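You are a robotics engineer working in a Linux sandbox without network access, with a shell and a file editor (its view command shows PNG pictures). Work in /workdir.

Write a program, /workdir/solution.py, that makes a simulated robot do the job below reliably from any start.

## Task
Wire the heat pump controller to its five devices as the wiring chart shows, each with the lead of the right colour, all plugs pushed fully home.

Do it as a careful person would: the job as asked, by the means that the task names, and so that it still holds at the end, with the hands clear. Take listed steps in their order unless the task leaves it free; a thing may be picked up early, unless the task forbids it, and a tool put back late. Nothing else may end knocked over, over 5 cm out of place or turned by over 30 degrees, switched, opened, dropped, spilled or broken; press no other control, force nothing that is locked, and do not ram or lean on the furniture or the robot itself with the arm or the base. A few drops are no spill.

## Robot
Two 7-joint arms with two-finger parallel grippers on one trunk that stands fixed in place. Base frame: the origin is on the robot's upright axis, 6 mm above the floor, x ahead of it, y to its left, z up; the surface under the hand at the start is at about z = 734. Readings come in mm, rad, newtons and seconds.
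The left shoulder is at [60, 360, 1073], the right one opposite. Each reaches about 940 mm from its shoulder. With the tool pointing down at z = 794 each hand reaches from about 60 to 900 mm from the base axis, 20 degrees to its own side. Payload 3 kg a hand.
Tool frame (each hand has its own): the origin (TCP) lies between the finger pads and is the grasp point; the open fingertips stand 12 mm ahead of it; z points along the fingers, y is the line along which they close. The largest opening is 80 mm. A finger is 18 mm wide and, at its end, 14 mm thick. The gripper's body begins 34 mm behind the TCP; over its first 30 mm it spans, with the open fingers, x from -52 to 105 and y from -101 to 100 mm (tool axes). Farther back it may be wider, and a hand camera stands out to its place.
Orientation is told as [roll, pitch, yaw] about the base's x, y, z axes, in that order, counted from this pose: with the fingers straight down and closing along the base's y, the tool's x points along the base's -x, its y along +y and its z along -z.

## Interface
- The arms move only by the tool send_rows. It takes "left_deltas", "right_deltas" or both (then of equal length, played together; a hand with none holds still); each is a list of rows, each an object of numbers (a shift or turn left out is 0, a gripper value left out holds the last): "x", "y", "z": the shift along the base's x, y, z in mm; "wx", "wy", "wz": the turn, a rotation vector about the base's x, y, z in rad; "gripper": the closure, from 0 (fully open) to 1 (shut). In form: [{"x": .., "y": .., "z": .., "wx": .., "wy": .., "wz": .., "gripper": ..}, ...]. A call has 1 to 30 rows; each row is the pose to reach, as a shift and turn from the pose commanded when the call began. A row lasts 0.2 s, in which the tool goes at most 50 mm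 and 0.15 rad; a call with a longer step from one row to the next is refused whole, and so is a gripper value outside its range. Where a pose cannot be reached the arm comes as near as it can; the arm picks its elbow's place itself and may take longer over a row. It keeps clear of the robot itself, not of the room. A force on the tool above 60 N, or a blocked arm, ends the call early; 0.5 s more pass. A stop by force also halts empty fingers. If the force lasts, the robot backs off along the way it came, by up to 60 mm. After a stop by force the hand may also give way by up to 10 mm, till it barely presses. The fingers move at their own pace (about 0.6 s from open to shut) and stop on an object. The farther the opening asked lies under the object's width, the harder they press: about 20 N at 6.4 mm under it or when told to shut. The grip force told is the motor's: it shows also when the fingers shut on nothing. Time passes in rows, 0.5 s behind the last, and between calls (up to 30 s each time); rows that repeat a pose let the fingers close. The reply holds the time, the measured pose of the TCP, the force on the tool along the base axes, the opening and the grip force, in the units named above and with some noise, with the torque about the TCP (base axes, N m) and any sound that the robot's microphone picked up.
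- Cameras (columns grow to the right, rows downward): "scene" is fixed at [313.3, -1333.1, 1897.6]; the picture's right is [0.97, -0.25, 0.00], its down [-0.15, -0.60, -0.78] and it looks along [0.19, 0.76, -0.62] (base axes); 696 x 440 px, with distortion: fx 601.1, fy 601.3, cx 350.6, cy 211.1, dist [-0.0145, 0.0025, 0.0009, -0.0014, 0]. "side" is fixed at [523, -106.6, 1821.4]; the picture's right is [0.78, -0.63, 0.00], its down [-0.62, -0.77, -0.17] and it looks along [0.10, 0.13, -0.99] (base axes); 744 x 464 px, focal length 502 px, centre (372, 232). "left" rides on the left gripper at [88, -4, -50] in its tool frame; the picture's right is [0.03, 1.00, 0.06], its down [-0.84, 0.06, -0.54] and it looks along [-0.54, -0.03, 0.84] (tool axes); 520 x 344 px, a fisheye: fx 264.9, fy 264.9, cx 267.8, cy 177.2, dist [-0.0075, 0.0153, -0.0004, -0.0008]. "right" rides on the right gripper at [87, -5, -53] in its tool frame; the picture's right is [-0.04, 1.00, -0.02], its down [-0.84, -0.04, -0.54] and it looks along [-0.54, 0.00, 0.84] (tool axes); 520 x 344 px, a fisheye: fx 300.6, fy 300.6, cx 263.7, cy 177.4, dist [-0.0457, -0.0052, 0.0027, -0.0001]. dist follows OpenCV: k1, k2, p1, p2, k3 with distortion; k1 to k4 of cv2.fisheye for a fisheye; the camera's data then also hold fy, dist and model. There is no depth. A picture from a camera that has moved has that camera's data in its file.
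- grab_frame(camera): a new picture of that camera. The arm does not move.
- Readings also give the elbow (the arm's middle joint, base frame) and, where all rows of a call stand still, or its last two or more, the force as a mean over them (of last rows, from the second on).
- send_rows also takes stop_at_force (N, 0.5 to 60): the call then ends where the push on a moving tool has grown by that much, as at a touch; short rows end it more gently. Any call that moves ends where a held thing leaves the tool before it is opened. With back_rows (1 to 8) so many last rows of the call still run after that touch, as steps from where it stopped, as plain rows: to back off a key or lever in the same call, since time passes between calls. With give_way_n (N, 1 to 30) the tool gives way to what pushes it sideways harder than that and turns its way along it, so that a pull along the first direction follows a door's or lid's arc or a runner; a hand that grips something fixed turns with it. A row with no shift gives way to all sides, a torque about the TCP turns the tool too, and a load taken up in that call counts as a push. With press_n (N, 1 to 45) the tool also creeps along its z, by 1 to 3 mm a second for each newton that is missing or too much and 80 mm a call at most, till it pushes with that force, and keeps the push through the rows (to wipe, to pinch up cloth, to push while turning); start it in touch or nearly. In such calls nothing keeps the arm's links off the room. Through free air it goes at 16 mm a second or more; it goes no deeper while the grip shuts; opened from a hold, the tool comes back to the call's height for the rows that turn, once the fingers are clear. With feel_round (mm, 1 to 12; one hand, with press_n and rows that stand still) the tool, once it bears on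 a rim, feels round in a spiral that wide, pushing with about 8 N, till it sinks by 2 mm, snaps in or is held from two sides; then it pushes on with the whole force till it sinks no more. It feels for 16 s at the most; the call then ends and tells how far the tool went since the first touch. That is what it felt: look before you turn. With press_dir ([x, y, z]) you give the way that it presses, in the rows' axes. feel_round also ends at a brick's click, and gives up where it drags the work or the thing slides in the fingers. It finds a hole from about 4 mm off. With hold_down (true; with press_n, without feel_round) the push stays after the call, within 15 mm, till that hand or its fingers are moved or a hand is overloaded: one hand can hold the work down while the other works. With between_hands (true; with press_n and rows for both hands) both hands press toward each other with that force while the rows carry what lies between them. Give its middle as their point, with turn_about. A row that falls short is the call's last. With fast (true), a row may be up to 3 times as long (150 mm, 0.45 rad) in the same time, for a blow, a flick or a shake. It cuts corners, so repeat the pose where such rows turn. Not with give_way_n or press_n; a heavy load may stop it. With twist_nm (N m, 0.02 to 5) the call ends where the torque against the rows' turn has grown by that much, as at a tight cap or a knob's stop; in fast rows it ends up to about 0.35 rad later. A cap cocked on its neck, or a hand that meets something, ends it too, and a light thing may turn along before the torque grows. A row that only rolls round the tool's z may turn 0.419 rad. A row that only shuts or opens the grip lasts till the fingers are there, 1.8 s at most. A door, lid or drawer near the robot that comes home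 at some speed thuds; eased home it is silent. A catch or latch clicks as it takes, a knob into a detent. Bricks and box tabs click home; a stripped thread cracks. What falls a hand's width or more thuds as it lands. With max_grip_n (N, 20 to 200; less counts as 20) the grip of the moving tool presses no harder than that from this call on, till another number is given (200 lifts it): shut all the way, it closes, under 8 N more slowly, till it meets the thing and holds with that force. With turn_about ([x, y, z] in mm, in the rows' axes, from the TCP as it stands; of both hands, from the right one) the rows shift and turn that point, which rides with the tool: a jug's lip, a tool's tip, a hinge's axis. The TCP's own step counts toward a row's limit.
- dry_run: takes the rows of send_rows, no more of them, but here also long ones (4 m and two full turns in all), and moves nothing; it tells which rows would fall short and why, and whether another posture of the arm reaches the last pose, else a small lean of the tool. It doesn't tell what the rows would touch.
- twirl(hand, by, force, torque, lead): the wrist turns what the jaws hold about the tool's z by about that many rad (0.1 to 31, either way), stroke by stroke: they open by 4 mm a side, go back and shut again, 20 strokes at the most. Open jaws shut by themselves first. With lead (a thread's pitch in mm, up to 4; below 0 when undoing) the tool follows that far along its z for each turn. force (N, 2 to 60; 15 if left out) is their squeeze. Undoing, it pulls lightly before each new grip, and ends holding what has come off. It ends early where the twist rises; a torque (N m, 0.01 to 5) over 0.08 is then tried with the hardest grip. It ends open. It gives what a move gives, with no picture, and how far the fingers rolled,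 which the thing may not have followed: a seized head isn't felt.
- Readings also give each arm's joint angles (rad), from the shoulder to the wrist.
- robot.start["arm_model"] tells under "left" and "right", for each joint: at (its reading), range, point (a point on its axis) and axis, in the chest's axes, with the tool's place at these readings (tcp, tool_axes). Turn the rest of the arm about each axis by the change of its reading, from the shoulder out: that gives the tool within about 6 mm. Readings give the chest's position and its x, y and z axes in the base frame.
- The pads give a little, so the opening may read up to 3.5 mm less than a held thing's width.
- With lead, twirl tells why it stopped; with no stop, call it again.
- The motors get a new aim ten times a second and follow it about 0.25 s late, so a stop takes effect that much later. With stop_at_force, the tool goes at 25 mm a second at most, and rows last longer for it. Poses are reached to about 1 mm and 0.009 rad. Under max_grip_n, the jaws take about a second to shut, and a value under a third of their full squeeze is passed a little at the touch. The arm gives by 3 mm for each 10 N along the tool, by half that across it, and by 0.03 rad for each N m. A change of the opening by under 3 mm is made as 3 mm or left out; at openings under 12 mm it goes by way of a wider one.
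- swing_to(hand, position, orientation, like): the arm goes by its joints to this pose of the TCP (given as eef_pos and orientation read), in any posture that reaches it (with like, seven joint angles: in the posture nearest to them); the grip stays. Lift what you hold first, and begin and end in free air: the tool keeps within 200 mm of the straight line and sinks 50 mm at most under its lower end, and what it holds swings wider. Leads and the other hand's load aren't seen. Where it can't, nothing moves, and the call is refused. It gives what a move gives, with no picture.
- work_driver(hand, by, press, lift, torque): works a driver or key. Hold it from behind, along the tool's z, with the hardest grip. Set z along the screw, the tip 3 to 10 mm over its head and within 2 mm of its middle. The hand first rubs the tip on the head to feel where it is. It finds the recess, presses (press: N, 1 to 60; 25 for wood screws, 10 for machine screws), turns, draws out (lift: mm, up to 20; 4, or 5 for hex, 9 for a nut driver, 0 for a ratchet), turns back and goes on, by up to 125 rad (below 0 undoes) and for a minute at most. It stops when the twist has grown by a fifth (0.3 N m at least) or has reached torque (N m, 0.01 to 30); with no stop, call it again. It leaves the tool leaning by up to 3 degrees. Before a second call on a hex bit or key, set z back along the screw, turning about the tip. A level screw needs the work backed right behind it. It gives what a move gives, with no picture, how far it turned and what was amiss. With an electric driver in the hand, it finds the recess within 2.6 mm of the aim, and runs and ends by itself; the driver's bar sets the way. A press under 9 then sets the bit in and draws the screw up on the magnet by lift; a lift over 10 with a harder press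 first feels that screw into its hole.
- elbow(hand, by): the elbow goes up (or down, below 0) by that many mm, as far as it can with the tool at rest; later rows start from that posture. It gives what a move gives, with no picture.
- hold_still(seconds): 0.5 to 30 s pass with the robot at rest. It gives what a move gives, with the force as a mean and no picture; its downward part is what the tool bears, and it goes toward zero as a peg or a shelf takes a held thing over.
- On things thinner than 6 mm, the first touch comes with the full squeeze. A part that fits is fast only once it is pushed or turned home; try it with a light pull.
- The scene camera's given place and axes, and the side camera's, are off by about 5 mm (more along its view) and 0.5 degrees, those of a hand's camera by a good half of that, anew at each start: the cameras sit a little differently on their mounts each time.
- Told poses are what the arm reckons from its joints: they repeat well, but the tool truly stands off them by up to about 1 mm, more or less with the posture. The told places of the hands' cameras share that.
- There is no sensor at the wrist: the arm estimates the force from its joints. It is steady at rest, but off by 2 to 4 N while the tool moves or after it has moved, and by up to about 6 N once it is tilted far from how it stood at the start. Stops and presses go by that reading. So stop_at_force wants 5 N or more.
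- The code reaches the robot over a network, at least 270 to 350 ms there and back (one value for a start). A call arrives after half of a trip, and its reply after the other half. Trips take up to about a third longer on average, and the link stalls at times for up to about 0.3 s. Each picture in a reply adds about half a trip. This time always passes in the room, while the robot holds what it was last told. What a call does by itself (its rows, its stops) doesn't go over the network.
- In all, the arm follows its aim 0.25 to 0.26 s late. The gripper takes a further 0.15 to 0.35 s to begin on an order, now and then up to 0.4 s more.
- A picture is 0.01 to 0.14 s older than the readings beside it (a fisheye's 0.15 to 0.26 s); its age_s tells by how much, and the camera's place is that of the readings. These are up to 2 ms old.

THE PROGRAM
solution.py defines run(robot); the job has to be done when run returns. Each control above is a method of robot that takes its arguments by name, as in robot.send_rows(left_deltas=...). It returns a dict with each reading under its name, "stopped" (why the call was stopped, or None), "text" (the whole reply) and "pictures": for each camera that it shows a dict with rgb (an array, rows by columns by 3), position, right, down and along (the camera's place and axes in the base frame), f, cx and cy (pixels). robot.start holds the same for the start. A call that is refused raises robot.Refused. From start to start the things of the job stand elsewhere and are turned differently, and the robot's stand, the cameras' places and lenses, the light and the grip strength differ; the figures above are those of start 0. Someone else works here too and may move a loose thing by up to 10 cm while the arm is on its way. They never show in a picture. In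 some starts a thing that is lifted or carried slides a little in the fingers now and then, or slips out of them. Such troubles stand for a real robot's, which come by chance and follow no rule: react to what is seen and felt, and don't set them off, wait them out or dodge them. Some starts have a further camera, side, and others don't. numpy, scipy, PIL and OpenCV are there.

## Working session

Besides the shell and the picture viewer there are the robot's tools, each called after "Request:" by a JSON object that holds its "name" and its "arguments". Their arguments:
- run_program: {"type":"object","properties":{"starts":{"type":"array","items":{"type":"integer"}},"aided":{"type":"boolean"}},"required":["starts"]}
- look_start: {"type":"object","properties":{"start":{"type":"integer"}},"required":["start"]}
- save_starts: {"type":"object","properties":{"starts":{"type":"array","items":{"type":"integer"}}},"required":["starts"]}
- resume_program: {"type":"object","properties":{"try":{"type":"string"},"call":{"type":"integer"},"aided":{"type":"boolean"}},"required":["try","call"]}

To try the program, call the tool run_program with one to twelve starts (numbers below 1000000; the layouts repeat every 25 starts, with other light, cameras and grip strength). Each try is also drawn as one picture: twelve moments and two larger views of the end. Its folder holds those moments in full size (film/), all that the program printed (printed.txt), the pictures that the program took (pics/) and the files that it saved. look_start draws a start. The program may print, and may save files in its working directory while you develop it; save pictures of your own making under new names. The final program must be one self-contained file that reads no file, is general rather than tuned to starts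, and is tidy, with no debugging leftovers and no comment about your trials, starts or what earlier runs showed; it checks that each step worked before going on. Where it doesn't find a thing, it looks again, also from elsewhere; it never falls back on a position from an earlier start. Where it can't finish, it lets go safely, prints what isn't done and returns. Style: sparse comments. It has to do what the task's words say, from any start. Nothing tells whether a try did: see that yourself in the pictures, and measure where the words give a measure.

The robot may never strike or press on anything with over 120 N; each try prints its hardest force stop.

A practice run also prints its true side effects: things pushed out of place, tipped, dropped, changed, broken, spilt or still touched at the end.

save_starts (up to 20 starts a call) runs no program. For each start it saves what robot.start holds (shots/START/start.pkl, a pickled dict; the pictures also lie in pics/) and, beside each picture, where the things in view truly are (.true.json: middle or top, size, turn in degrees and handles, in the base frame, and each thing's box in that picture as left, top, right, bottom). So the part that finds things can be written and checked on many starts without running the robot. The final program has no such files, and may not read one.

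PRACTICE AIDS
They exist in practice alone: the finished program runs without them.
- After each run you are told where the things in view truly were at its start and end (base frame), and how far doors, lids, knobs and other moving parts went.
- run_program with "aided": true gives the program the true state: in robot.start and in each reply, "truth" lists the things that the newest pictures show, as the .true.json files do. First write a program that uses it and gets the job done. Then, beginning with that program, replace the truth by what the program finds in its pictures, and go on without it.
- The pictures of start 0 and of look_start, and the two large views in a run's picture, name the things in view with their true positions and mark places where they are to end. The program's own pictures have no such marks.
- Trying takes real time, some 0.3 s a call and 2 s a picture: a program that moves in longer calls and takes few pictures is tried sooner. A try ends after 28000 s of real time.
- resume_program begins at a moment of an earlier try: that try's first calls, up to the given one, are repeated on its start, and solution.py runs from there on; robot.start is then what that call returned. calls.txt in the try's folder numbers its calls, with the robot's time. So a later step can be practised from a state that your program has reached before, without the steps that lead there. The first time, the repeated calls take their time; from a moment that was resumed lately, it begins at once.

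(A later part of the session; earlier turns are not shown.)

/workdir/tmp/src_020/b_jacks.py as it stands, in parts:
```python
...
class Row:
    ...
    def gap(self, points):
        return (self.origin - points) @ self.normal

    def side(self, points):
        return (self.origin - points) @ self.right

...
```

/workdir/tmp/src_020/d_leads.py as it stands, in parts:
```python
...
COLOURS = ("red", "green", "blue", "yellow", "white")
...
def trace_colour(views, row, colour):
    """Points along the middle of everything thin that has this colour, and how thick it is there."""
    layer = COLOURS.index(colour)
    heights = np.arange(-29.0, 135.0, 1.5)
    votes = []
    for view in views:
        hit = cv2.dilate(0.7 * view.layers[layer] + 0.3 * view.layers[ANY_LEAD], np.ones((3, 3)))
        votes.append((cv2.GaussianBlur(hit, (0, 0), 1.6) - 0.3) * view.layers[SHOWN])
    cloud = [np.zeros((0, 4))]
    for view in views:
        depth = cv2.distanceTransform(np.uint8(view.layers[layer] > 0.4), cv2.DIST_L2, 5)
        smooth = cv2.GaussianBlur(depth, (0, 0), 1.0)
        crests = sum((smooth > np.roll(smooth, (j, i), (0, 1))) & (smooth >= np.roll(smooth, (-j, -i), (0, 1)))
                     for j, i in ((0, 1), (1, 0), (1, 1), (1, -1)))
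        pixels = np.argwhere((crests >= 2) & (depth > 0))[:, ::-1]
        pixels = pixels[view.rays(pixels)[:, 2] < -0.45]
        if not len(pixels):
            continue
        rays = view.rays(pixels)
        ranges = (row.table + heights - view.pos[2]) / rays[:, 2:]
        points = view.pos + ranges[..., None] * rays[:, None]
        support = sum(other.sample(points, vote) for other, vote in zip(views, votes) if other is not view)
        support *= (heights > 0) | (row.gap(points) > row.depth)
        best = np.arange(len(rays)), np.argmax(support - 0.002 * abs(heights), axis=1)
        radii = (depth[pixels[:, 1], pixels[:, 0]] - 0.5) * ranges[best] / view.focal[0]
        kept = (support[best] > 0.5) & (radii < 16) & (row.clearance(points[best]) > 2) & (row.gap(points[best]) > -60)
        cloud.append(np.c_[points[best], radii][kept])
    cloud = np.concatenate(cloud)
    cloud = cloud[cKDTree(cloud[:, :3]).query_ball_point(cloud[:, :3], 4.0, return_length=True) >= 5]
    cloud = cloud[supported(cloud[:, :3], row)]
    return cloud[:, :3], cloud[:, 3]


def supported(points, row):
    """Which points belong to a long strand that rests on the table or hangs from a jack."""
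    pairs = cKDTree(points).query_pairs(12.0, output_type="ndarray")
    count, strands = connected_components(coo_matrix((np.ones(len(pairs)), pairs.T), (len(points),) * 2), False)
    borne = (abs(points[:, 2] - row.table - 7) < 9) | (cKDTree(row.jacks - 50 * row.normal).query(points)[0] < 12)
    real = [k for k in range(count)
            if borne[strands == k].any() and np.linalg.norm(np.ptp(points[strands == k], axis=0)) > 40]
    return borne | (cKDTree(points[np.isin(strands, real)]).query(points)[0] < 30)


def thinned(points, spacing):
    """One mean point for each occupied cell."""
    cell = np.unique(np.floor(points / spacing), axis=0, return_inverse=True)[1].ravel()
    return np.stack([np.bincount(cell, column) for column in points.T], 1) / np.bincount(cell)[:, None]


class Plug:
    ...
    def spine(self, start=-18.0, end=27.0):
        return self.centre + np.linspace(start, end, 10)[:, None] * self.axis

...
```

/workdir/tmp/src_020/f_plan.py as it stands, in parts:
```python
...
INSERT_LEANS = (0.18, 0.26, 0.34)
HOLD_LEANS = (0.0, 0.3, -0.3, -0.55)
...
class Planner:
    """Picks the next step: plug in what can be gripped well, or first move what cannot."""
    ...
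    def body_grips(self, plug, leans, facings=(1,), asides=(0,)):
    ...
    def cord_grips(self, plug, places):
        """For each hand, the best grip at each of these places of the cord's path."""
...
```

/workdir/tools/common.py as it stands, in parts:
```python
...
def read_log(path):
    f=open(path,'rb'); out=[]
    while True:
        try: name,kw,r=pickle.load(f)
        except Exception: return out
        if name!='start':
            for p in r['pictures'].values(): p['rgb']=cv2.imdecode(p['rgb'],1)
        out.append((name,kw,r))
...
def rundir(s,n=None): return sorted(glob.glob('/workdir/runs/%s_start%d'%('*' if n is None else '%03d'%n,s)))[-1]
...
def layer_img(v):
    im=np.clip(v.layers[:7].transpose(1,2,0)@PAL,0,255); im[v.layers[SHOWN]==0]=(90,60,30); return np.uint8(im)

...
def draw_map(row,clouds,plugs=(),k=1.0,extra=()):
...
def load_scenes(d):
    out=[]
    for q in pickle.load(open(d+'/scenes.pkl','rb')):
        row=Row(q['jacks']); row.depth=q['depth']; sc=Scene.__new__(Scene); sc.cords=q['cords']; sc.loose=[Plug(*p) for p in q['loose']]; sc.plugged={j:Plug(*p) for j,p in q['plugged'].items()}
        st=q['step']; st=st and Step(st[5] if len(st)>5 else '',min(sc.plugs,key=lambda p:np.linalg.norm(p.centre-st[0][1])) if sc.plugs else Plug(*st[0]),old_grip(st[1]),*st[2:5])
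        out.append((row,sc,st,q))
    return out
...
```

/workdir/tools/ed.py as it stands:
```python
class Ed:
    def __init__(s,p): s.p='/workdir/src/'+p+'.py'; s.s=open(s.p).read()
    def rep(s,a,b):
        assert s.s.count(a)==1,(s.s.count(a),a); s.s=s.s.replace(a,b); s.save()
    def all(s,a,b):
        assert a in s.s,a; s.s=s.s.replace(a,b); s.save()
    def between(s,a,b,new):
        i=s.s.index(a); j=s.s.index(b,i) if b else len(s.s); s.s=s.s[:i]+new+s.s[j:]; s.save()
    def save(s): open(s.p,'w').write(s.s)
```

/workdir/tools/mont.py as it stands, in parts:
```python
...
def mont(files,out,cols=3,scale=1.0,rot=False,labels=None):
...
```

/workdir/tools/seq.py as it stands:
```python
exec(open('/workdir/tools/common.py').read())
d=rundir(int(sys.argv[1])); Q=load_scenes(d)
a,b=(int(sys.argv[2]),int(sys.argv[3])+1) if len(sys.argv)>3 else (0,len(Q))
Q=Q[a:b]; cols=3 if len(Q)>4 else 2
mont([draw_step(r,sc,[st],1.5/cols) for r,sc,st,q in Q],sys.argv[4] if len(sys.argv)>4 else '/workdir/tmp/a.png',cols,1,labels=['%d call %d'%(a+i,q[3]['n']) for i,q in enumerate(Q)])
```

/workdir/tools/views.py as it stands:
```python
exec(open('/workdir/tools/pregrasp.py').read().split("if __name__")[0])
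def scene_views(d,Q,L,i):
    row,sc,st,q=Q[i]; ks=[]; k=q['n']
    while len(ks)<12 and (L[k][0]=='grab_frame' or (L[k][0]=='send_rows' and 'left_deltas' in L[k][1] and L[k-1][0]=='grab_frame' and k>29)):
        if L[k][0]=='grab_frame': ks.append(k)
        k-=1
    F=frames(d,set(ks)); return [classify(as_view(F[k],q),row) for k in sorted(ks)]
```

Request:
{"name": "run_program", "arguments": {"starts": [108,109,110,111,112,113,114,115,116,117,118,119]}}

```text
start 108: the program ran to its end; ended at 1095 s after 438 calls; force stops 0; side effects: none; picture: runs/020_start108/film.png
truly, at the start (base frame, mm): green lead middle [663.0, 386.0, 746.0]; green plug middle [599.0, 275.0, 750.0], turned 161.0 degrees; green plug middle [609.0, 258.0, 750.0], turned 146.0 degrees; red lead middle [782.0, 160.0, 777.0]; red plug middle [705.0, 64.0, 750.0], turned 144.0 degrees; red plug middle [740.0, 38.0, 750.0], turned 144.0 degrees; yellow lead middle [670.0, 148.0, 746.0]; yellow plug middle [625.0, 19.0, 750.0], turned 158.0 degrees; yellow plug middle [647.0, 20.0, 750.0], turned 163.0 degrees; blue lead middle [721.0, -214.0, 747.0]; blue plug middle [691.0, -106.0, 750.0], turned -29.0 degrees; blue plug middle [739.0, -63.0, 750.0], turned 7.0 degrees; white lead middle [657.0, -227.0, 746.0]; white plug middle [608.0, -89.0, 750.0], turned 8.0 degrees; white plug middle [632.0, -114.0, 750.0], turned 32.0 degrees; leak-finder spray middle [980.0, -299.0, 837.0], turned 15.0 degrees
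truly, at the end (base frame, mm): green lead middle [680.0, -112.0, 763.0]; green plug middle [777.0, -273.0, 785.0], turned -93.0 degrees; green plug middle [784.0, 49.0, 786.0], turned -90.0 degrees; red lead middle [669.0, 153.0, 760.0]; red plug middle [787.0, 207.0, 786.0], turned -91.0 degrees; red plug middle [785.0, 96.0, 785.0], turned -92.0 degrees; yellow lead middle [677.0, -200.0, 763.0]; yellow plug middle [775.0, -363.0, 785.0], turned -92.0 degrees; yellow plug middle [782.0, -45.0, 786.0], turned -91.0 degrees; blue lead middle [683.0, 158.0, 767.0]; blue plug middle [789.0, 317.0, 786.0], turned -91.0 degrees; blue plug middle [783.0, 2.0, 786.0], turned -92.0 degrees; white lead middle [658.0, -141.0, 758.0]; white plug middle [779.0, -188.0, 785.0], turned -91.0 degrees; white plug middle [780.0, -93.0, 785.0], turned -90.0 degrees

start 109: the program ran to its end; ended at 932 s after 390 calls; force stops 0; side effects: none; picture: runs/020_start109/film.png
truly, at the start (base frame, mm): green lead middle [656.0, 370.0, 746.0]; green plug middle [611.0, 283.0, 751.0], turned -177.0 degrees; green plug middle [599.0, 228.0, 751.0], turned 151.0 degrees; red lead middle [711.0, 263.0, 746.0]; red plug middle [631.0, 152.0, 751.0], turned 138.0 degrees; red plug middle [710.0, 127.0, 751.0], turned -166.0 degrees; yellow lead middle [569.0, 65.0, 746.0]; yellow plug middle [596.0, -76.0, 751.0], turned -163.0 degrees; yellow plug middle [621.0, -49.0, 751.0], turned -168.0 degrees; blue lead middle [711.0, -217.0, 746.0]; blue plug middle [678.0, -80.0, 751.0], turned -2.0 degrees; blue plug middle [722.0, -95.0, 751.0], turned 35.0 degrees; white lead middle [609.0, -311.0, 746.0]; white plug middle [586.0, -177.0, 751.0], turned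 7.0 degrees; white plug middle [634.0, -177.0, 751.0], turned -15.0 degrees
truly, at the end (base frame, mm): green lead middle [690.0, -64.0, 772.0]; green plug middle [773.0, 101.0, 787.0], turned -86.0 degrees; green plug middle [789.0, -221.0, 787.0], turned -87.0 degrees; red lead middle [648.0, 197.0, 761.0]; red plug middle [766.0, 259.0, 787.0], turned -87.0 degrees; red plug middle [771.0, 149.0, 787.0], turned -87.0 degrees; yellow lead middle [683.0, -157.0, 764.0]; yellow plug middle [793.0, -310.0, 787.0], turned -88.0 degrees; yellow plug middle [778.0, 6.0, 787.0], turned -87.0 degrees; blue lead middle [676.0, 206.0, 773.0]; blue plug middle [776.0, 54.0, 787.0], turned -87.0 degrees; blue plug middle [760.0, 368.0, 787.0], turned -87.0 degrees; white lead middle [654.0, -109.0, 765.0]; white plug middle [780.0, -41.0, 787.0], turned -88.0 degrees; white plug middle [785.0, -136.0, 787.0], turned -87.0 degrees; poe oil bottle middle [859.0, -510.0, 854.0], turned 117.0 degrees

start 110: the program ran to its end; ended at 902 s after 390 calls; force stops 0; side effects: none; picture: runs/020_start110/film.png
truly, at the start (base frame, mm): green lead middle [599.0, 341.0, 736.0]; green plug middle [576.0, 214.0, 740.0], turned -164.0 degrees; green plug middle [658.0, 203.0, 740.0], turned -165.0 degrees; red lead middle [663.0, 236.0, 735.0]; red plug middle [726.0, 99.0, 740.0], turned -136.0 degrees; red plug middle [712.0, 145.0, 740.0], turned 176.0 degrees; yellow lead middle [623.0, 104.0, 735.0]; yellow plug middle [582.0, 42.0, 740.0], turned 175.0 degrees; yellow plug middle [581.0, -41.0, 740.0], turned 165.0 degrees; blue lead middle [601.0, -201.0, 736.0]; blue plug middle [636.0, -53.0, 740.0], turned -22.0 degrees; blue plug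 middle [677.0, -110.0, 740.0], turned -5.0 degrees; white lead middle [560.0, -278.0, 735.0]; white plug middle [576.0, -119.0, 740.0], turned -34.0 degrees; white plug middle [628.0, -194.0, 740.0], turned -4.0 degrees; poe oil bottle middle [868.0, 490.0, 842.0], turned -19.0 degrees
truly, at the end (base frame, mm): green lead middle [710.0, -105.0, 768.0]; green plug middle [766.0, 56.0, 777.0], turned -88.0 degrees; green plug middle [769.0, -268.0, 777.0], turned -90.0 degrees; red lead middle [643.0, 152.0, 760.0]; red plug middle [764.0, 212.0, 777.0], turned -90.0 degrees; red plug middle [765.0, 106.0, 777.0], turned -89.0 degrees; yellow lead middle [713.0, -171.0, 772.0]; yellow plug middle [770.0, -358.0, 777.0], turned -90.0 degrees; yellow plug middle [767.0, -42.0, 777.0], turned -90.0 degrees; blue lead middle [689.0, 131.0, 781.0]; blue plug middle [766.0, 7.0, 777.0], turned -89.0 degrees; blue plug middle [763.0, 322.0, 776.0], turned -89.0 degrees; white lead middle [689.0, -82.0, 776.0]; white plug middle [768.0, -183.0, 777.0], turned -90.0 degrees; white plug middle [704.0, -186.0, 746.0], turned 165.0 degrees

start 111: the program ran to its end; ended at 1050 s after 424 calls; force stops 0; side effects: none; picture: runs/020_start111/film.png
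truly, at the start (base frame, mm): green lead middle [711.0, 329.0, 736.0]; green plug middle [606.0, 246.0, 739.0], turned 118.0 degrees; green plug middle [620.0, 234.0, 740.0], turned 133.0 degrees; red lead middle [774.0, 206.0, 763.0]; red plug middle [662.0, 138.0, 739.0], turned 135.0 degrees; red plug middle [704.0, 108.0, 739.0], turned 136.0 degrees; yellow lead middle [544.0, 92.0, 732.0]; yellow plug middle [591.0, -40.0, 739.0], turned -152.0 degrees; yellow plug middle [643.0, -2.0, 739.0], turned -147.0 degrees; blue lead middle [782.0, -241.0, 775.0]; blue plug middle [729.0, -147.0, 739.0], turned 13.0 degrees; blue plug middle [759.0, -110.0, 739.0], turned 15.0 degrees; white lead middle [671.0, -292.0, 736.0]; white plug middle [655.0, -168.0, 739.0], turned 10.0 degrees; white plug middle [637.0, -158.0, 739.0], turned -5.0 degrees
truly, at the end (base frame, mm): green lead middle [698.0, -97.0, 759.0]; green plug middle [773.0, 70.0, 776.0], turned -86.0 degrees; green plug middle [784.0, -253.0, 776.0], turned -124.0 degrees; red lead middle [657.0, 176.0, 749.0]; red plug middle [768.0, 226.0, 776.0], turned -88.0 degrees; red plug middle [772.0, 120.0, 776.0], turned -88.0 degrees; yellow lead middle [685.0, -187.0, 762.0]; yellow plug middle [777.0, -28.0, 776.0], turned -87.0 degrees; yellow plug middle [788.0, -343.0, 777.0], turned -88.0 degrees; blue lead middle [665.0, 175.0, 755.0]; blue plug middle [775.0, 22.0, 776.0], turned 92.0 degrees; blue plug middle [764.0, 337.0, 776.0], turned 53.0 degrees; white lead middle [658.0, -127.0, 747.0]; white plug middle [781.0, -168.0, 776.0], turned -89.0 degrees; white plug middle [778.0, -76.0, 776.0], turned -88.0 degrees

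start 112: the program ran to its end; ended at 1110 s after 461 calls; force stops 0; side effects: none; picture: runs/020_start112/film.png
truly, at the start (base frame, mm): green lead middle [612.0, 460.0, 738.0]; green plug middle [572.0, 330.0, 742.0], turned -161.0 degrees; green plug middle [665.0, 326.0, 742.0], turned -177.0 degrees; red lead middle [752.0, 261.0, 738.0]; red plug middle [692.0, 136.0, 742.0], turned 163.0 degrees; red plug middle [754.0, 124.0, 742.0], turned 160.0 degrees; yellow lead middle [625.0, 166.0, 738.0]; yellow plug middle [580.0, 37.0, 742.0], turned 170.0 degrees; yellow plug middle [624.0, 30.0, 742.0], turned 170.0 degrees; blue lead middle [725.0, -95.0, 738.0]; blue plug middle [644.0, 15.0, 742.0], turned 30.0 degrees; blue plug middle [736.0, 51.0, 742.0], turned 21.0 degrees; white lead middle [527.0, -166.0, 736.0]; white plug middle [559.0, -27.0, 743.0], turned -24.0 degrees; white plug middle [648.0, -90.0, 742.0], turned -48.0 degrees
truly, at the end (base frame, mm): green lead middle [672.0, -42.0, 765.0]; green plug middle [767.0, 106.0, 779.0], turned -92.0 degrees; green plug middle [751.0, -217.0, 779.0], turned -93.0 degrees; red lead middle [649.0, 208.0, 754.0]; red plug middle [774.0, 262.0, 779.0], turned -92.0 degrees; red plug middle [769.0, 154.0, 779.0], turned -93.0 degrees; yellow lead middle [652.0, -142.0, 754.0]; yellow plug middle [747.0, -306.0, 779.0], turned -94.0 degrees; yellow plug middle [762.0, 10.0, 779.0], turned -93.0 degrees; blue lead middle [713.0, 224.0, 776.0]; blue plug middle [779.0, 372.0, 779.0], turned -93.0 degrees; blue plug middle [764.0, 58.0, 779.0], turned -92.0 degrees; white lead middle [632.0, -103.0, 757.0]; white plug middle [760.0, -38.0, 779.0], turned -92.0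 degrees; white plug middle [755.0, -132.0, 778.0], turned -92.0 degrees

start 113: the program ran to its end; ended at 1105 s after 442 calls; force stops 0; side effects: none; picture: runs/020_start113/film.png
truly, at the start (base frame, mm): green lead middle [596.0, 413.0, 739.0]; green plug middle [585.0, 268.0, 745.0], turned -159.0 degrees; green plug middle [696.0, 309.0, 745.0], turned -167.0 degrees; red lead middle [739.0, 218.0, 741.0]; red plug middle [686.0, 92.0, 745.0], turned 166.0 degrees; red plug middle [728.0, 82.0, 745.0], turned 166.0 degrees; yellow lead middle [650.0, 61.0, 741.0]; yellow plug middle [593.0, -40.0, 745.0], turned 154.0 degrees; yellow plug middle [627.0, -88.0, 745.0], turned 147.0 degrees; blue lead middle [722.0, -219.0, 741.0]; blue plug middle [696.0, -80.0, 745.0], turned 28.0 degrees; blue plug middle [764.0, -97.0, 745.0], turned -27.0 degrees; white lead middle [642.0, -251.0, 741.0]; white plug middle [562.0, -126.0, 745.0], turned 31.0 degrees; white plug middle [649.0, -124.0, 745.0], turned 31.0 degrees; spray can middle [867.0, -471.0, 838.0], turned -146.0 degrees
truly, at the end (base frame, mm): green lead middle [677.0, -79.0, 768.0]; green plug middle [778.0, 76.0, 782.0], turned -94.0 degrees; green plug middle [751.0, -247.0, 783.0], turned -95.0 degrees; red lead middle [665.0, 179.0, 754.0]; red plug middle [791.0, 231.0, 783.0], turned -95.0 degrees; red plug middle [782.0, 125.0, 783.0], turned -95.0 degrees; yellow lead middle [675.0, -170.0, 763.0]; yellow plug middle [769.0, -23.0, 783.0], turned -92.0 degrees; yellow plug middle [744.0, -337.0, 783.0], turned -95.0 degrees; blue lead middle [705.0, 191.0, 777.0]; blue plug middle [774.0, 27.0, 783.0], turned -96.0 degrees; blue plug middle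 [799.0, 341.0, 783.0], turned -95.0 degrees; white lead middle [638.0, -108.0, 755.0]; white plug middle [758.0, -163.0, 783.0], turned -95.0 degrees; white plug middle [766.0, -72.0, 783.0], turned -94.0 degrees; spray can middle [867.0, -471.0, 838.0], turned -146.0 degrees

start 114: the program ran to its end; ended at 980 s after 416 calls; force stops 0; side effects: none; picture: runs/020_start114/film.png
truly, at the start (base frame, mm): green lead middle [721.0, 338.0, 736.0]; green plug middle [683.0, 205.0, 741.0], turned 179.0 degrees; green plug middle [727.0, 205.0, 741.0], turned 179.0 degrees; red lead middle [653.0, 256.0, 740.0]; red plug middle [721.0, 157.0, 742.0], turned -128.0 degrees; red plug middle [713.0, 139.0, 741.0], turned -154.0 degrees; yellow lead middle [591.0, 146.0, 736.0]; yellow plug middle [569.0, 19.0, 741.0], turned 173.0 degrees; yellow plug middle [613.0, 6.0, 741.0], turned 172.0 degrees; blue lead middle [729.0, -164.0, 737.0]; blue plug middle [729.0, -48.0, 741.0], turned 35.0 degrees; blue plug middle [694.0, -26.0, 741.0], turned 11.0 degrees; white lead middle [586.0, -302.0, 736.0]; white plug middle [570.0, -153.0, 741.0], turned -6.0 degrees; white plug middle [655.0, -191.0, 741.0], turned -20.0 degrees; poe oil bottle middle [960.0, -300.0, 844.0], turned -134.0 degrees
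truly, at the end (base frame, mm): green lead middle [688.0, -73.0, 764.0]; green plug middle [783.0, 83.0, 777.0], turned -92.0 degrees; green plug middle [764.0, -239.0, 777.0], turned -93.0 degrees; red lead middle [672.0, 192.0, 754.0]; red plug middle [792.0, 240.0, 777.0], turned -93.0 degrees; red plug middle [786.0, 132.0, 777.0], turned -93.0 degrees; yellow lead middle [664.0, -167.0, 757.0]; yellow plug middle [758.0, -329.0, 777.0], turned -94.0 degrees; yellow plug middle [777.0, -13.0, 777.0], turned -93.0 degrees; blue lead middle [689.0, 201.0, 755.0]; blue plug middle [799.0, 350.0, 777.0], turned -93.0 degrees; blue plug middle [780.0, 35.0, 777.0], turned -94.0 degrees; white lead middle [653.0, -129.0, 754.0]; white plug middle [769.0, -154.0, 777.0], turned -94.0 degrees; white plug middle [774.0, -61.0, 777.0], turned -93.0 degrees

start 115: the program ran to its end; ended at 961 s after 387 calls; force stops 0; side effects: none; picture: runs/020_start115/film.png
truly, at the start (base frame, mm): green lead middle [588.0, 325.0, 745.0]; green plug middle [584.0, 267.0, 746.0], turned 117.0 degrees; green plug middle [607.0, 181.0, 747.0], turned -177.0 degrees; red lead middle [661.0, 134.0, 742.0]; red plug middle [669.0, 13.0, 746.0], turned -136.0 degrees; red plug middle [728.0, 6.0, 746.0], turned -159.0 degrees; yellow lead middle [543.0, 8.0, 739.0]; yellow plug middle [568.0, -139.0, 746.0], turned -170.0 degrees; yellow plug middle [626.0, -86.0, 746.0], turned -152.0 degrees; blue lead middle [720.0, -236.0, 742.0]; blue plug middle [681.0, -87.0, 746.0], turned 1.0 degrees; blue plug middle [737.0, -128.0, 746.0], turned 31.0 degrees; white lead middle [603.0, -376.0, 742.0]; white plug middle [574.0, -238.0, 746.0], turned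 -19.0 degrees; white plug middle [648.0, -252.0, 746.0], turned 13.0 degrees
truly, at the end (base frame, mm): green lead middle [691.0, -130.0, 772.0]; green plug middle [768.0, -290.0, 781.0], turned 88.0 degrees; green plug middle [780.0, 31.0, 782.0], turned 88.0 degrees; red lead middle [663.0, 139.0, 755.0]; red plug middle [786.0, 189.0, 782.0], turned -92.0 degrees; red plug middle [782.0, 78.0, 782.0], turned -92.0 degrees; yellow lead middle [668.0, -217.0, 761.0]; yellow plug middle [765.0, -380.0, 782.0], turned -93.0 degrees; yellow plug middle [777.0, -63.0, 782.0], turned -92.0 degrees; blue lead middle [696.0, 146.0, 770.0]; blue plug middle [779.0, -16.0, 782.0], turned -93.0 degrees; blue plug middle [790.0, 299.0, 782.0], turned -92.0 degrees; white lead middle [657.0, -183.0, 757.0]; white plug middle [771.0, -205.0, 782.0], turned -92.0 degrees; white plug middle [775.0, -109.0, 782.0], turned -92.0 degrees

start 116: the program ran to its end; ended at 1124 s after 474 calls; force stops 0; side effects: none; picture: runs/020_start116/film.png
truly, at the start (base frame, mm): green lead middle [617.0, 318.0, 751.0]; green plug middle [583.0, 215.0, 755.0], turned -136.0 degrees; green plug middle [678.0, 176.0, 755.0], turned -152.0 degrees; red lead middle [746.0, 129.0, 751.0]; red plug middle [690.0, 9.0, 755.0], turned 159.0 degrees; red plug middle [731.0, -7.0, 755.0], turned 159.0 degrees; yellow lead middle [636.0, 37.0, 752.0]; yellow plug middle [557.0, -15.0, 755.0], turned 80.0 degrees; yellow plug middle [587.0, -76.0, 755.0], turned 102.0 degrees; blue lead middle [728.0, -175.0, 752.0]; blue plug middle [706.0, -35.0, 755.0], turned 29.0 degrees; blue plug middle [688.0, -69.0, 756.0], turned 38.0 degrees; white lead middle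 [547.0, -421.0, 751.0]; white plug middle [557.0, -315.0, 756.0], turned -26.0 degrees; white plug middle [560.0, -277.0, 755.0], turned -28.0 degrees
truly, at the end (base frame, mm): green lead middle [654.0, -132.0, 769.0]; green plug middle [736.0, -304.0, 790.0], turned -97.0 degrees; green plug middle [770.0, 15.0, 791.0], turned -95.0 degrees; red lead middle [661.0, 135.0, 764.0]; red plug middle [787.0, 173.0, 790.0], turned -96.0 degrees; red plug middle [775.0, 63.0, 790.0], turned -97.0 degrees; yellow lead middle [659.0, -239.0, 778.0]; yellow plug middle [726.0, -394.0, 791.0], turned -97.0 degrees; yellow plug middle [760.0, -78.0, 791.0], turned -96.0 degrees; blue lead middle [705.0, 127.0, 782.0]; blue plug middle [799.0, 282.0, 791.0], turned 84.0 degrees; blue plug middle [765.0, -31.0, 791.0], turned -97.0 degrees; white lead middle [628.0, -180.0, 765.0]; white plug middle [744.0, -220.0, 790.0], turned -97.0 degrees; white plug middle [755.0, -125.0, 790.0], turned -96.0 degrees

start 117: the program ran to its end; ended at 1223 s after 493 calls; force stops 0; side effects: none; picture: runs/020_start117/film.png
truly, at the start (base frame, mm): green lead middle [583.0, 343.0, 745.0]; green plug middle [550.0, 191.0, 749.0], turned 172.0 degrees; green plug middle [651.0, 238.0, 749.0], turned -178.0 degrees; red lead middle [583.0, 71.0, 745.0]; red plug middle [667.0, -44.0, 749.0], turned -112.0 degrees; red plug middle [677.0, -4.0, 749.0], turned -128.0 degrees; yellow lead middle [530.0, 26.0, 735.0]; yellow plug middle [575.0, -83.0, 750.0], turned -112.0 degrees; yellow plug middle [631.0, -76.0, 749.0], turned -145.0 degrees; blue lead middle [682.0, -209.0, 745.0]; blue plug middle [686.0, -85.0, 749.0], turned -24.0 degrees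; blue plug middle [771.0, -92.0, 749.0], turned -40.0 degrees; white lead middle [607.0, -287.0, 746.0]; white plug middle [579.0, -175.0, 750.0], turned 11.0 degrees; white plug middle [564.0, -149.0, 749.0], turned 5.0 degrees; spray can middle [986.0, -236.0, 842.0], turned 128.0 degrees
truly, at the end (base frame, mm): green lead middle [687.0, -109.0, 766.0]; green plug middle [770.0, 54.0, 784.0], turned -85.0 degrees; green plug middle [794.0, -267.0, 784.0], turned -85.0 degrees; red lead middle [646.0, 135.0, 756.0]; red plug middle [759.0, 212.0, 784.0], turned -86.0 degrees; red plug middle [767.0, 100.0, 784.0], turned -86.0 degrees; yellow lead middle [688.0, -200.0, 764.0]; yellow plug middle [801.0, -356.0, 784.0], turned -86.0 degrees; yellow plug middle [777.0, -38.0, 784.0], turned -86.0 degrees; blue lead middle [682.0, 161.0, 762.0]; blue plug middle [750.0, 322.0, 784.0], turned -85.0 degrees; blue plug middle [774.0, 8.0, 784.0], turned -88.0 degrees; white lead middle [665.0, -127.0, 760.0]; white plug middle [781.0, -85.0, 784.0], turned 95.0 degrees; white plug middle [788.0, -182.0, 784.0], turned 94.0 degrees

start 118: the program ran to its end; ended at 1241 s after 514 calls; force stops 0; side effects: none; picture: runs/020_start118/film.png
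truly, at the start (base frame, mm): green lead middle [704.0, 394.0, 739.0]; green plug middle [588.0, 290.0, 743.0], turned 134.0 degrees; green plug middle [698.0, 272.0, 743.0], turned 134.0 degrees; red lead middle [753.0, 221.0, 739.0]; red plug middle [675.0, 113.0, 743.0], turned 148.0 degrees; red plug middle [712.0, 90.0, 743.0], turned 148.0 degrees; yellow lead middle [632.0, 146.0, 739.0]; yellow plug middle [606.0, 30.0, 743.0], turned 154.0 degrees; yellow plug middle [664.0, 6.0, 743.0], turned -175.0 degrees; blue lead middle [722.0, -193.0, 739.0]; blue plug middle [695.0, -76.0, 743.0], turned -39.0 degrees; blue plug middle [743.0, -55.0, 743.0], turned 11.0 degrees; white lead middle [643.0, -206.0, 739.0]; white plug middle [577.0, -109.0, 743.0], turned -17.0 degrees; white plug middle [669.0, -52.0, 743.0], turned -9.0 degrees
truly, at the end (base frame, mm): green lead middle [704.0, -39.0, 771.0]; green plug middle [785.0, 98.0, 778.0], turned -92.0 degrees; green plug middle [767.0, -223.0, 778.0], turned -94.0 degrees; red lead middle [708.0, 120.0, 771.0]; red plug middle [788.0, 144.0, 778.0], turned -93.0 degrees; red plug middle [794.0, 255.0, 778.0], turned -90.0 degrees; yellow lead middle [687.0, -127.0, 751.0]; yellow plug middle [779.0, 5.0, 778.0], turned -95.0 degrees; yellow plug middle [762.0, -313.0, 778.0], turned 87.0 degrees; blue lead middle [750.0, 183.0, 781.0]; blue plug middle [782.0, 51.0, 778.0], turned 86.0 degrees; blue plug middle [800.0, 365.0, 779.0], turned 50.0 degrees; white lead middle [705.0, -21.0, 764.0]; white plug middle [772.0, -138.0, 778.0], turned -94.0 degrees; white plug middle [777.0, -41.0, 778.0], turned -96.0 degrees

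start 119: the program ran to its end; ended at 989 s after 407 calls; force stops 0; side effects: none; picture: runs/020_start119/film.png
truly, at the start (base frame, mm): green lead middle [658.0, 235.0, 743.0]; green plug middle [648.0, 93.0, 747.0], turned 153.0 degrees; green plug middle [628.0, 123.0, 747.0], turned 152.0 degrees; red lead middle [724.0, 100.0, 742.0]; red plug middle [735.0, -42.0, 747.0], turned -154.0 degrees; red plug middle [779.0, -15.0, 747.0], turned 180.0 degrees; yellow lead middle [573.0, 22.0, 742.0]; yellow plug middle [599.0, -112.0, 747.0], turned -160.0 degrees; yellow plug middle [640.0, -97.0, 747.0], turned -160.0 degrees; blue lead middle [735.0, -277.0, 742.0]; blue plug middle [656.0, -163.0, 747.0], turned 39.0 degrees; blue plug middle [710.0, -150.0, 747.0], turned 44.0 degrees; white lead middle [559.0, -308.0, 742.0]; white plug middle [588.0, -169.0, 747.0], turned -26.0 degrees; white plug middle [677.0, -227.0, 747.0], turned -52.0 degrees
truly, at the end (base frame, mm): green lead middle [701.0, -180.0, 774.0]; green plug middle [760.0, -339.0, 783.0], turned -93.0 degrees; green plug middle [779.0, -16.0, 784.0], turned -92.0 degrees; red lead middle [663.0, 93.0, 755.0]; red plug middle [788.0, 140.0, 784.0], turned -93.0 degrees; red plug middle [782.0, 34.0, 784.0], turned -93.0 degrees; yellow lead middle [660.0, -265.0, 760.0]; yellow plug middle [755.0, -429.0, 784.0], turned -94.0 degrees; yellow plug middle [773.0, -114.0, 784.0], turned -93.0 degrees; blue lead middle [699.0, 98.0, 769.0]; blue plug middle [776.0, -64.0, 784.0], turned -94.0 degrees; blue plug middle [794.0, 249.0, 784.0], turned -92.0 degrees; white lead middle [644.0, -196.0, 760.0]; white plug middle [765.0, -254.0, 784.0], turned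 -94.0 degrees; white plug middle [770.0, -163.0, 784.0], turned -93.0 degrees
```

```bash
cd /workdir; tools/brief.sh 20 110; tail -n 12 runs/020_start110/out.txt | grep -v jackfit; grep options runs/020_start110/out.txt | tail -4;  tools/brief.sh 20 108 109 111 112 113 114 115 116 117 118 119 | grep -E '<|push|haul'; python3 tools/seq.py 110 6 15
```

```text
== runs/020_start110
0 @38 0+10 w(209,-128,8,56) R plug 7 c0.7/0.7 o24 w13.5 n5 1.7:23
1 @66 1+9 g(204,213,7,-74) L plug 3 c0.4/0.4 o24 w13.5 n5 2.4:25
2 @94 2+8 y(198,41,7,-95) L lay_ L38 c0.0/2.9 o25 w2.5
3 @114 2+8 y(200,-41,8,-105) L plug 5 c1.3/1.3 o33 w13.5 n5 2.9:21
4 @142 3+7 r(60,95,8,-56) L lay_ L62 c0.1/2.9 o33 w2.5
5 @162 3+7 r(44,225,8,-33) L plug 1 c0.9/0.9 o33 w13.5 n5 2.3:20
6 @190 4+6 r(36,125,8,-27) L plug 2 c1.5/1.5 o33 w13.5 n5 2.1:18
7 @218 5+5 b(148,-68,8,64) R plug 4 c0.4/0.4 o24 w13.5 n5 0.8:26
8 @246 6+4 g(224,236,6,86) R plug 8 c0.6/0.6 o24 w13.5 n5 2.0:22
9 @275 7+3 y(217,42,8,-175) R plug 9 c0.7/0.9 o24 w13.5 n4 0.6:16
10 @304 8+2 b(39,-118,8,21) R lay_ L122 c1.5/4.8 o30 w2.0
11 @324 8+2 b(119,1,11,89) L plug 0 c3.6/3.6 o51e27 w13.5 n4 -0.7:20
12 @370 9+0 <FAILED>
13 @379 9+1 <FAILED>
14 @388 9+1 wgripped
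[388 56s] options 
[388 56s] STEP 14 t=895 in 9 loose 1
Not finished: no plug that is still to go in can be found and gripped
The white lead has 1 of its plugs not home.
[324 50s] options bP3.6/-1.1 wL38:3.3/2.3
[370 54s] options 
[379 55s] options 
[388 56s] options 
1 @58 0+10 w(187,-99,7,99) R plug 7 c1.8/1.8 o24e42 w12.6 <missed> <stopped> n6 -0.0:28
8 @249 5+5 w(144,-89,7,92) R plug 6 c1.0/1.0 o28 w12.6 <missed> n5 -0.8:32
0 @38 0+10 w(217,-99,7,69) R plug 6 c1.6/1.6 o33 w12.9 <FAILED>
12 @378 8+2 b(56,-38,10,-53) L lay_ L38 c0.9/3.1 o30 w2.0 <thud>
14 @422 9+0 b(20,-0,43,0) R haul L212 c-0.1/9.8 o25 w1.4
0 @38 0+10 w(235,-145,7,89) R plug 7 c1.7/1.7 o24e42 w18.2 <FAILED>
3 @115 2+8 w(239,-147,7,91) R lay_ L0 c2.3/5.5 o24e42 w18.2 <FAILED>
17 @464 10+0 r(20,205,42,0) L push 1 c2.1/2.1 o20 w5.4 n11 1.8:51
12 @352 8+2 y(124,-48,7,-80) L lay_ L98 c0.2/2.7 o25 w2.0 <thud>
```

View /workdir/tmp/a.png

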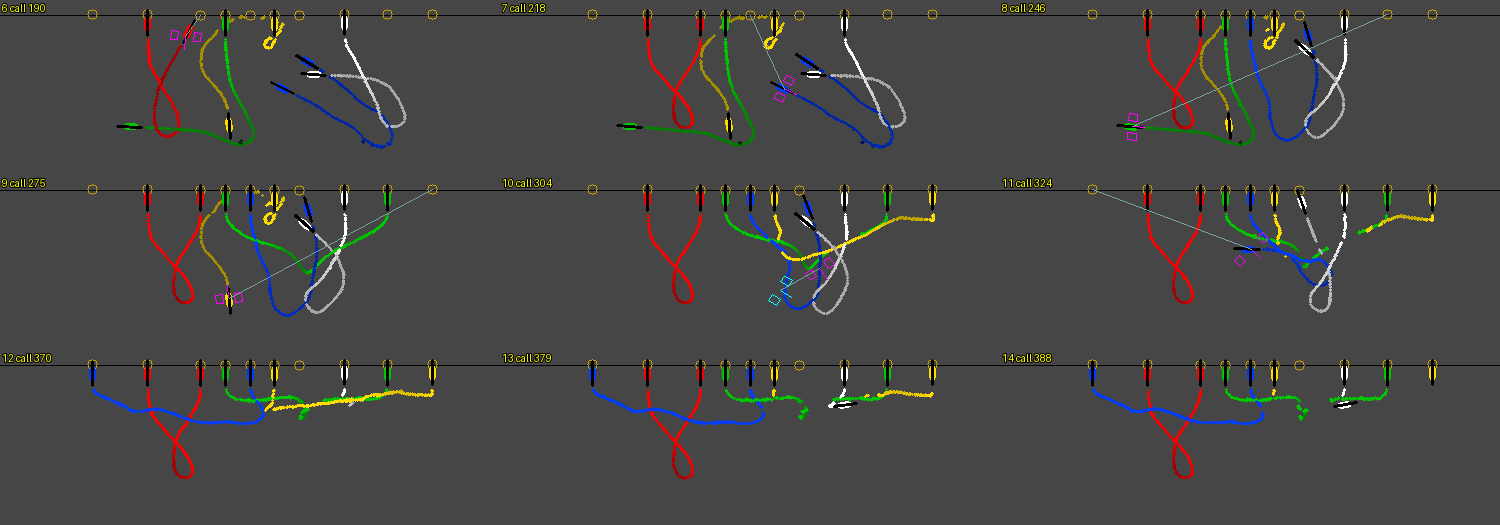

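```bash
cd /workdir && cat > tmp/t3.py <<'E'
exec(open('/workdir/tools/views.py').read())
d=rundir(110,20); Q=load_scenes(d); L=[(n,kw,None) for n,kw,_ in read_log(d+'/log.pkl')]
V=scene_views(d,Q,L,13); print(len(V))
mont([v.rgb for v in V],'tmp/a.png',3,1)
E
python3 tmp/t3.py
```

```text
12
```

View /workdir/tmp/a.png

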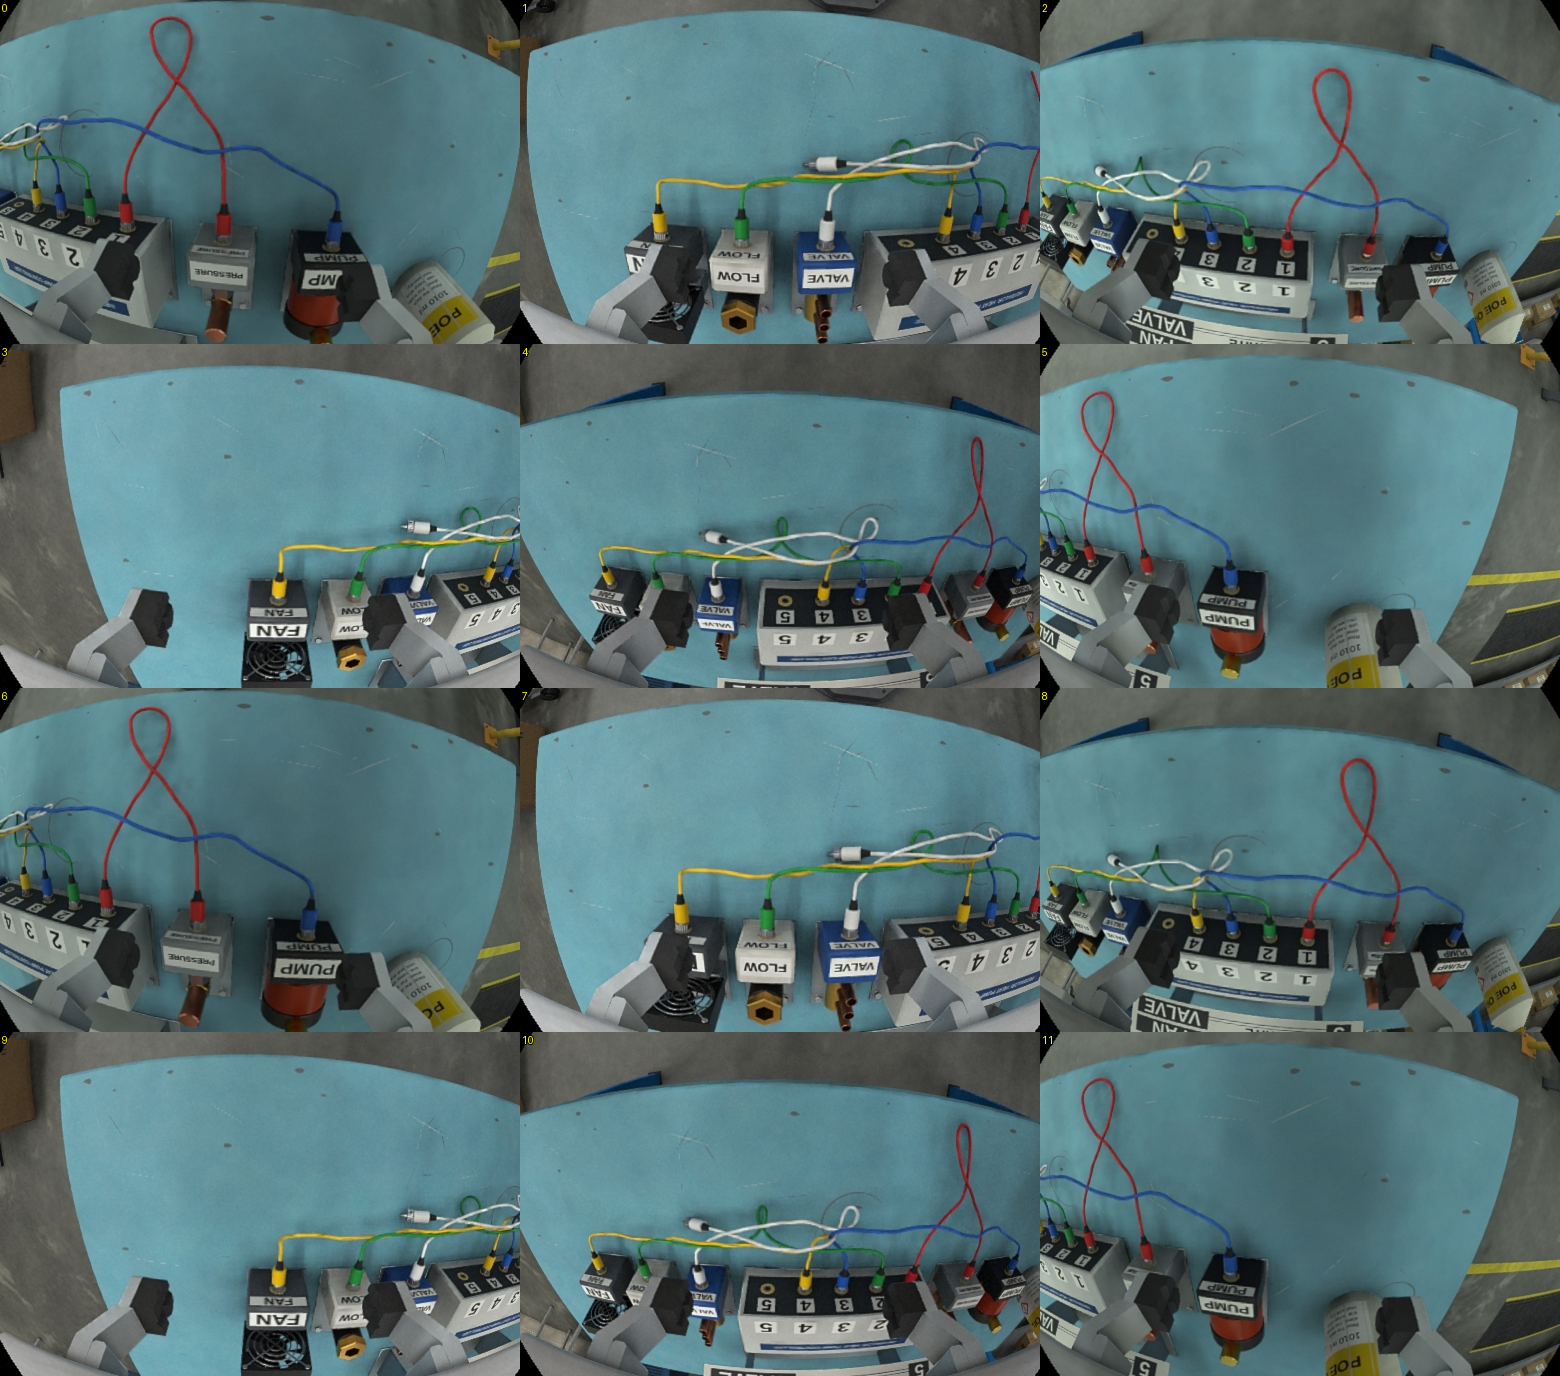

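```bash
cd /workdir && cat > tmp/t3.py <<'E'
exec(open('/workdir/tools/views.py').read())
d=rundir(110,20); Q=load_scenes(d); L=[(n,kw,None) for n,kw,_ in read_log(d+'/log.pkl')]
row,sc,st,q=Q[13]; V=scene_views(d,Q,L,13)[-6:]
keep=supported
def supported(p,row): return np.ones(len(p),bool)
raw={c:trace_colour(V,row,c)[0] for c in ('white','yellow','green','blue')}
im=draw_map(row,raw,sc.plugs,2.4)
im=np.vstack([im[40:400,1000:2200],im[960:,1000:2200]])
cv2.imwrite('tmp/a.png',np.vstack([im,np.hstack([layer_img(V[1])[80:260],layer_img(V[4])[120:300],np.zeros((180,160,3),np.uint8)])])[...,::-1])
p=sc.loose[0]; print(row.gap(p.centre),row.side(p.centre),p.centre[2]-row.table,p.axis,p.rise,p.score)
P=Planner(row,q['wiring'],sc,[])
for g in (P.body_grips(p,INSERT_LEANS,asides=(0,-2.5,2.5)),P.body_grips(p,HOLD_LEANS,facings=(1,-1)),P.cord_grips(p,range(2,30))): print(len(g),[(x.hand,round(x.cost,1)) for x in g[:3]])
E
python3 tmp/t3.py; grep -n -A32 '^class Row' src/b_jacks.py | tail -5; sed -n '/def clearance/,/^$/p;/def corners/,/^$/p;/boxes/p' src/b_jacks.py
```

```text
80.03887483387813 -187.03125441612423 16.153317140019453 [ 0.14 -0.87 -0.48] -0.4996169124241403 0.7827843601272072
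0 []
0 []
0 []
168-
169-    def blocks(self):
170-        """The controller, the devices and what may stand beside them, as (side, half width, height, gap)."""
171-        blocks = [(0.0, 132, 92, 1), (700, 300, 250, -15), (-700, 300, 250, -15)]
172-        for middle in self.side(self.jacks[self.devices]):
    def corners(self):
        return np.array([self.point(front, middle + sign * half, top - below)
                         for middle, half, top, front in self.blocks() for sign in (1, -1) for below in (0, 25)])

    def clearance(self, points):
        """How far the points are from the blocks; below 0 inside them."""
        gap, side, height = self.gap(points), self.side(points), points[..., 2] - self.table
        return np.min([np.maximum(np.maximum(gap - front, abs(side - middle) - half), height - top)
                       for middle, half, top, front in self.blocks()], 0)
```

View /workdir/tmp/a.png

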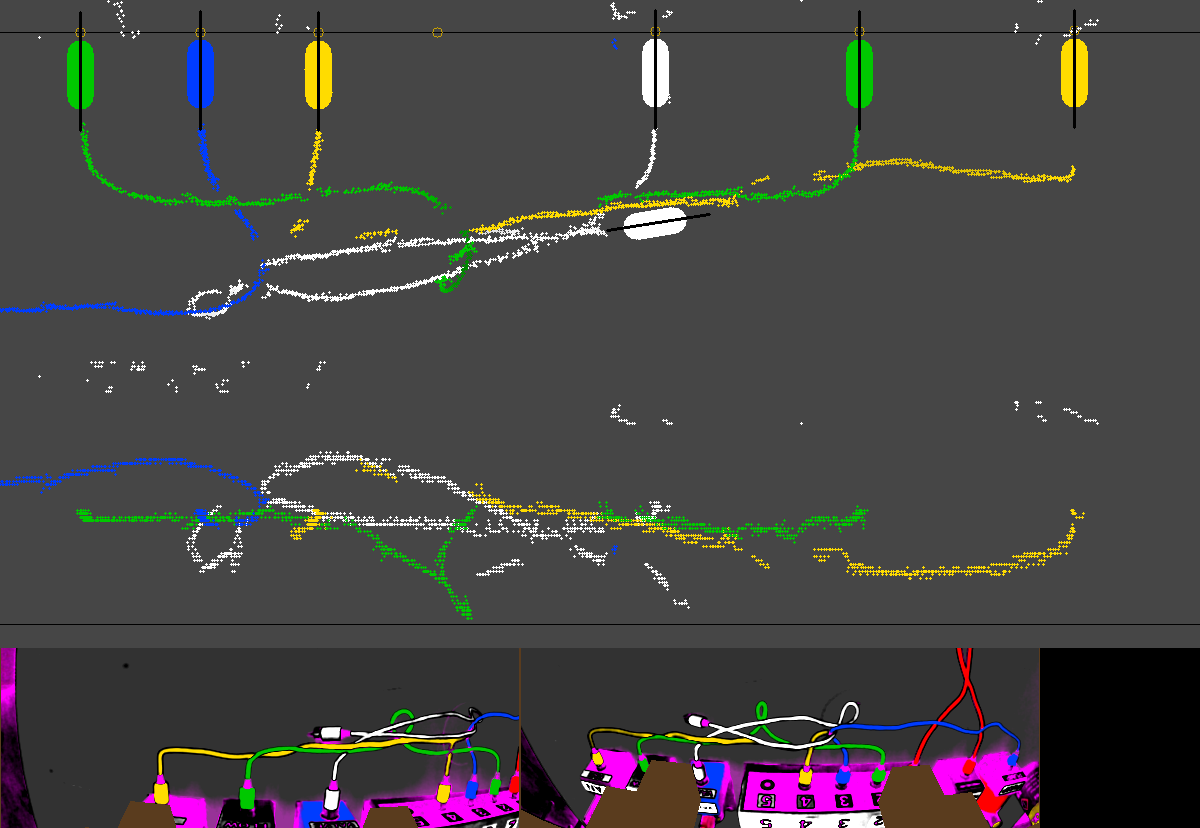

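```bash
cd /workdir && python3 - <<'E'
exec(open('/workdir/tools/ed.py').read())
e=Ed('d_leads')
e.rep('''    cloud = [np.zeros((0, 4))]
    for view in views:
''','''    cloud = [np.zeros((0, 5))]
    for source, view in enumerate(views):
''')
e.rep("cloud.append(np.c_[points[best], radii][kept])","cloud.append(np.c_[points[best], radii, np.full(len(rays), source)][kept])")
e.rep("cloud = cloud[supported(cloud[:, :3], row)]","cloud = cloud[credible(cloud[:, :3], cloud[:, 4].astype(int), row)]")
e.between("def supported(points, row):","def thinned",'''def credible(points, sources, row):
    """Which points belong to a long strand that rests on the table, hangs from a jack or shows in three views."""
    pairs = cKDTree(points).query_pairs(12.0, output_type="ndarray")
    count, strands = connected_components(coo_matrix((np.ones(len(pairs)), pairs.T), (len(points),) * 2), False)
    borne = (abs(points[:, 2] - row.table - 7) < 9) | (cKDTree(row.jacks - 50 * row.normal).query(points)[0] < 12)
    real = np.zeros(len(points), bool)
    for strand in strands == np.arange(count)[:, None]:
        witnesses = (np.bincount(sources[strand & (row.gap(points) > 15)]) >= 20).sum()
        real[strand] = (borne[strand].any() or witnesses >= 3) and np.linalg.norm(np.ptp(points[strand], axis=0)) > 40
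    return borne | (cKDTree(points[real]).query(points)[0] < 30)


''')
E
cat > tmp/t4.py <<'E'
exec(open('/workdir/tools/views.py').read())
from multiprocessing import Pool
def note(*a): pass
def job(d):
    Q=load_scenes(d); L=[(n,kw,None) for n,kw,_ in read_log(d+'/log.pkl')]; out=[]
    for i in range(1,len(Q),2):
        row,sc,st,q=Q[i]; V=scene_views(d,Q,L,i); new={}
        for c in COLOURS:
            p=thinned(trace_colour(V,row,c)[0],3.0)
            old=np.concatenate([sc.cords[c]]+[x.spine() for x in sc.plugs])
            new[c]=p[cKDTree(old).query(p)[0]>12]
        n=sum(map(len,new.values()))
        out.append((n,'%s/%d'%(d[-3:],i),draw_map(row,sc.cords,sc.plugs,0.52,np.concatenate(list(new.values()))) if n>8 else None))
    return out
R=sum(Pool(6).map(job,sorted(glob.glob('runs/020_start*')+glob.glob('runs/018_start*'))),[])
print(len(R),[(n,l) for n,l,_ in R if n>8]); R=sorted([r for r in R if r[0]>8],key=lambda r:-r[0])[:12]
mont([r[2] for r in R],'tmp/a.png',3,1,labels=[r[1] for r in R])
E
nproc; time python3 tmp/t4.py
```

```text
2
193 [(36, '101/15'), (10, '105/15'), (136, '110/11'), (575, '110/13'), (102, '118/19')]
real	1m0.641s
user	1m56.322s
sys	0m2.489s
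```

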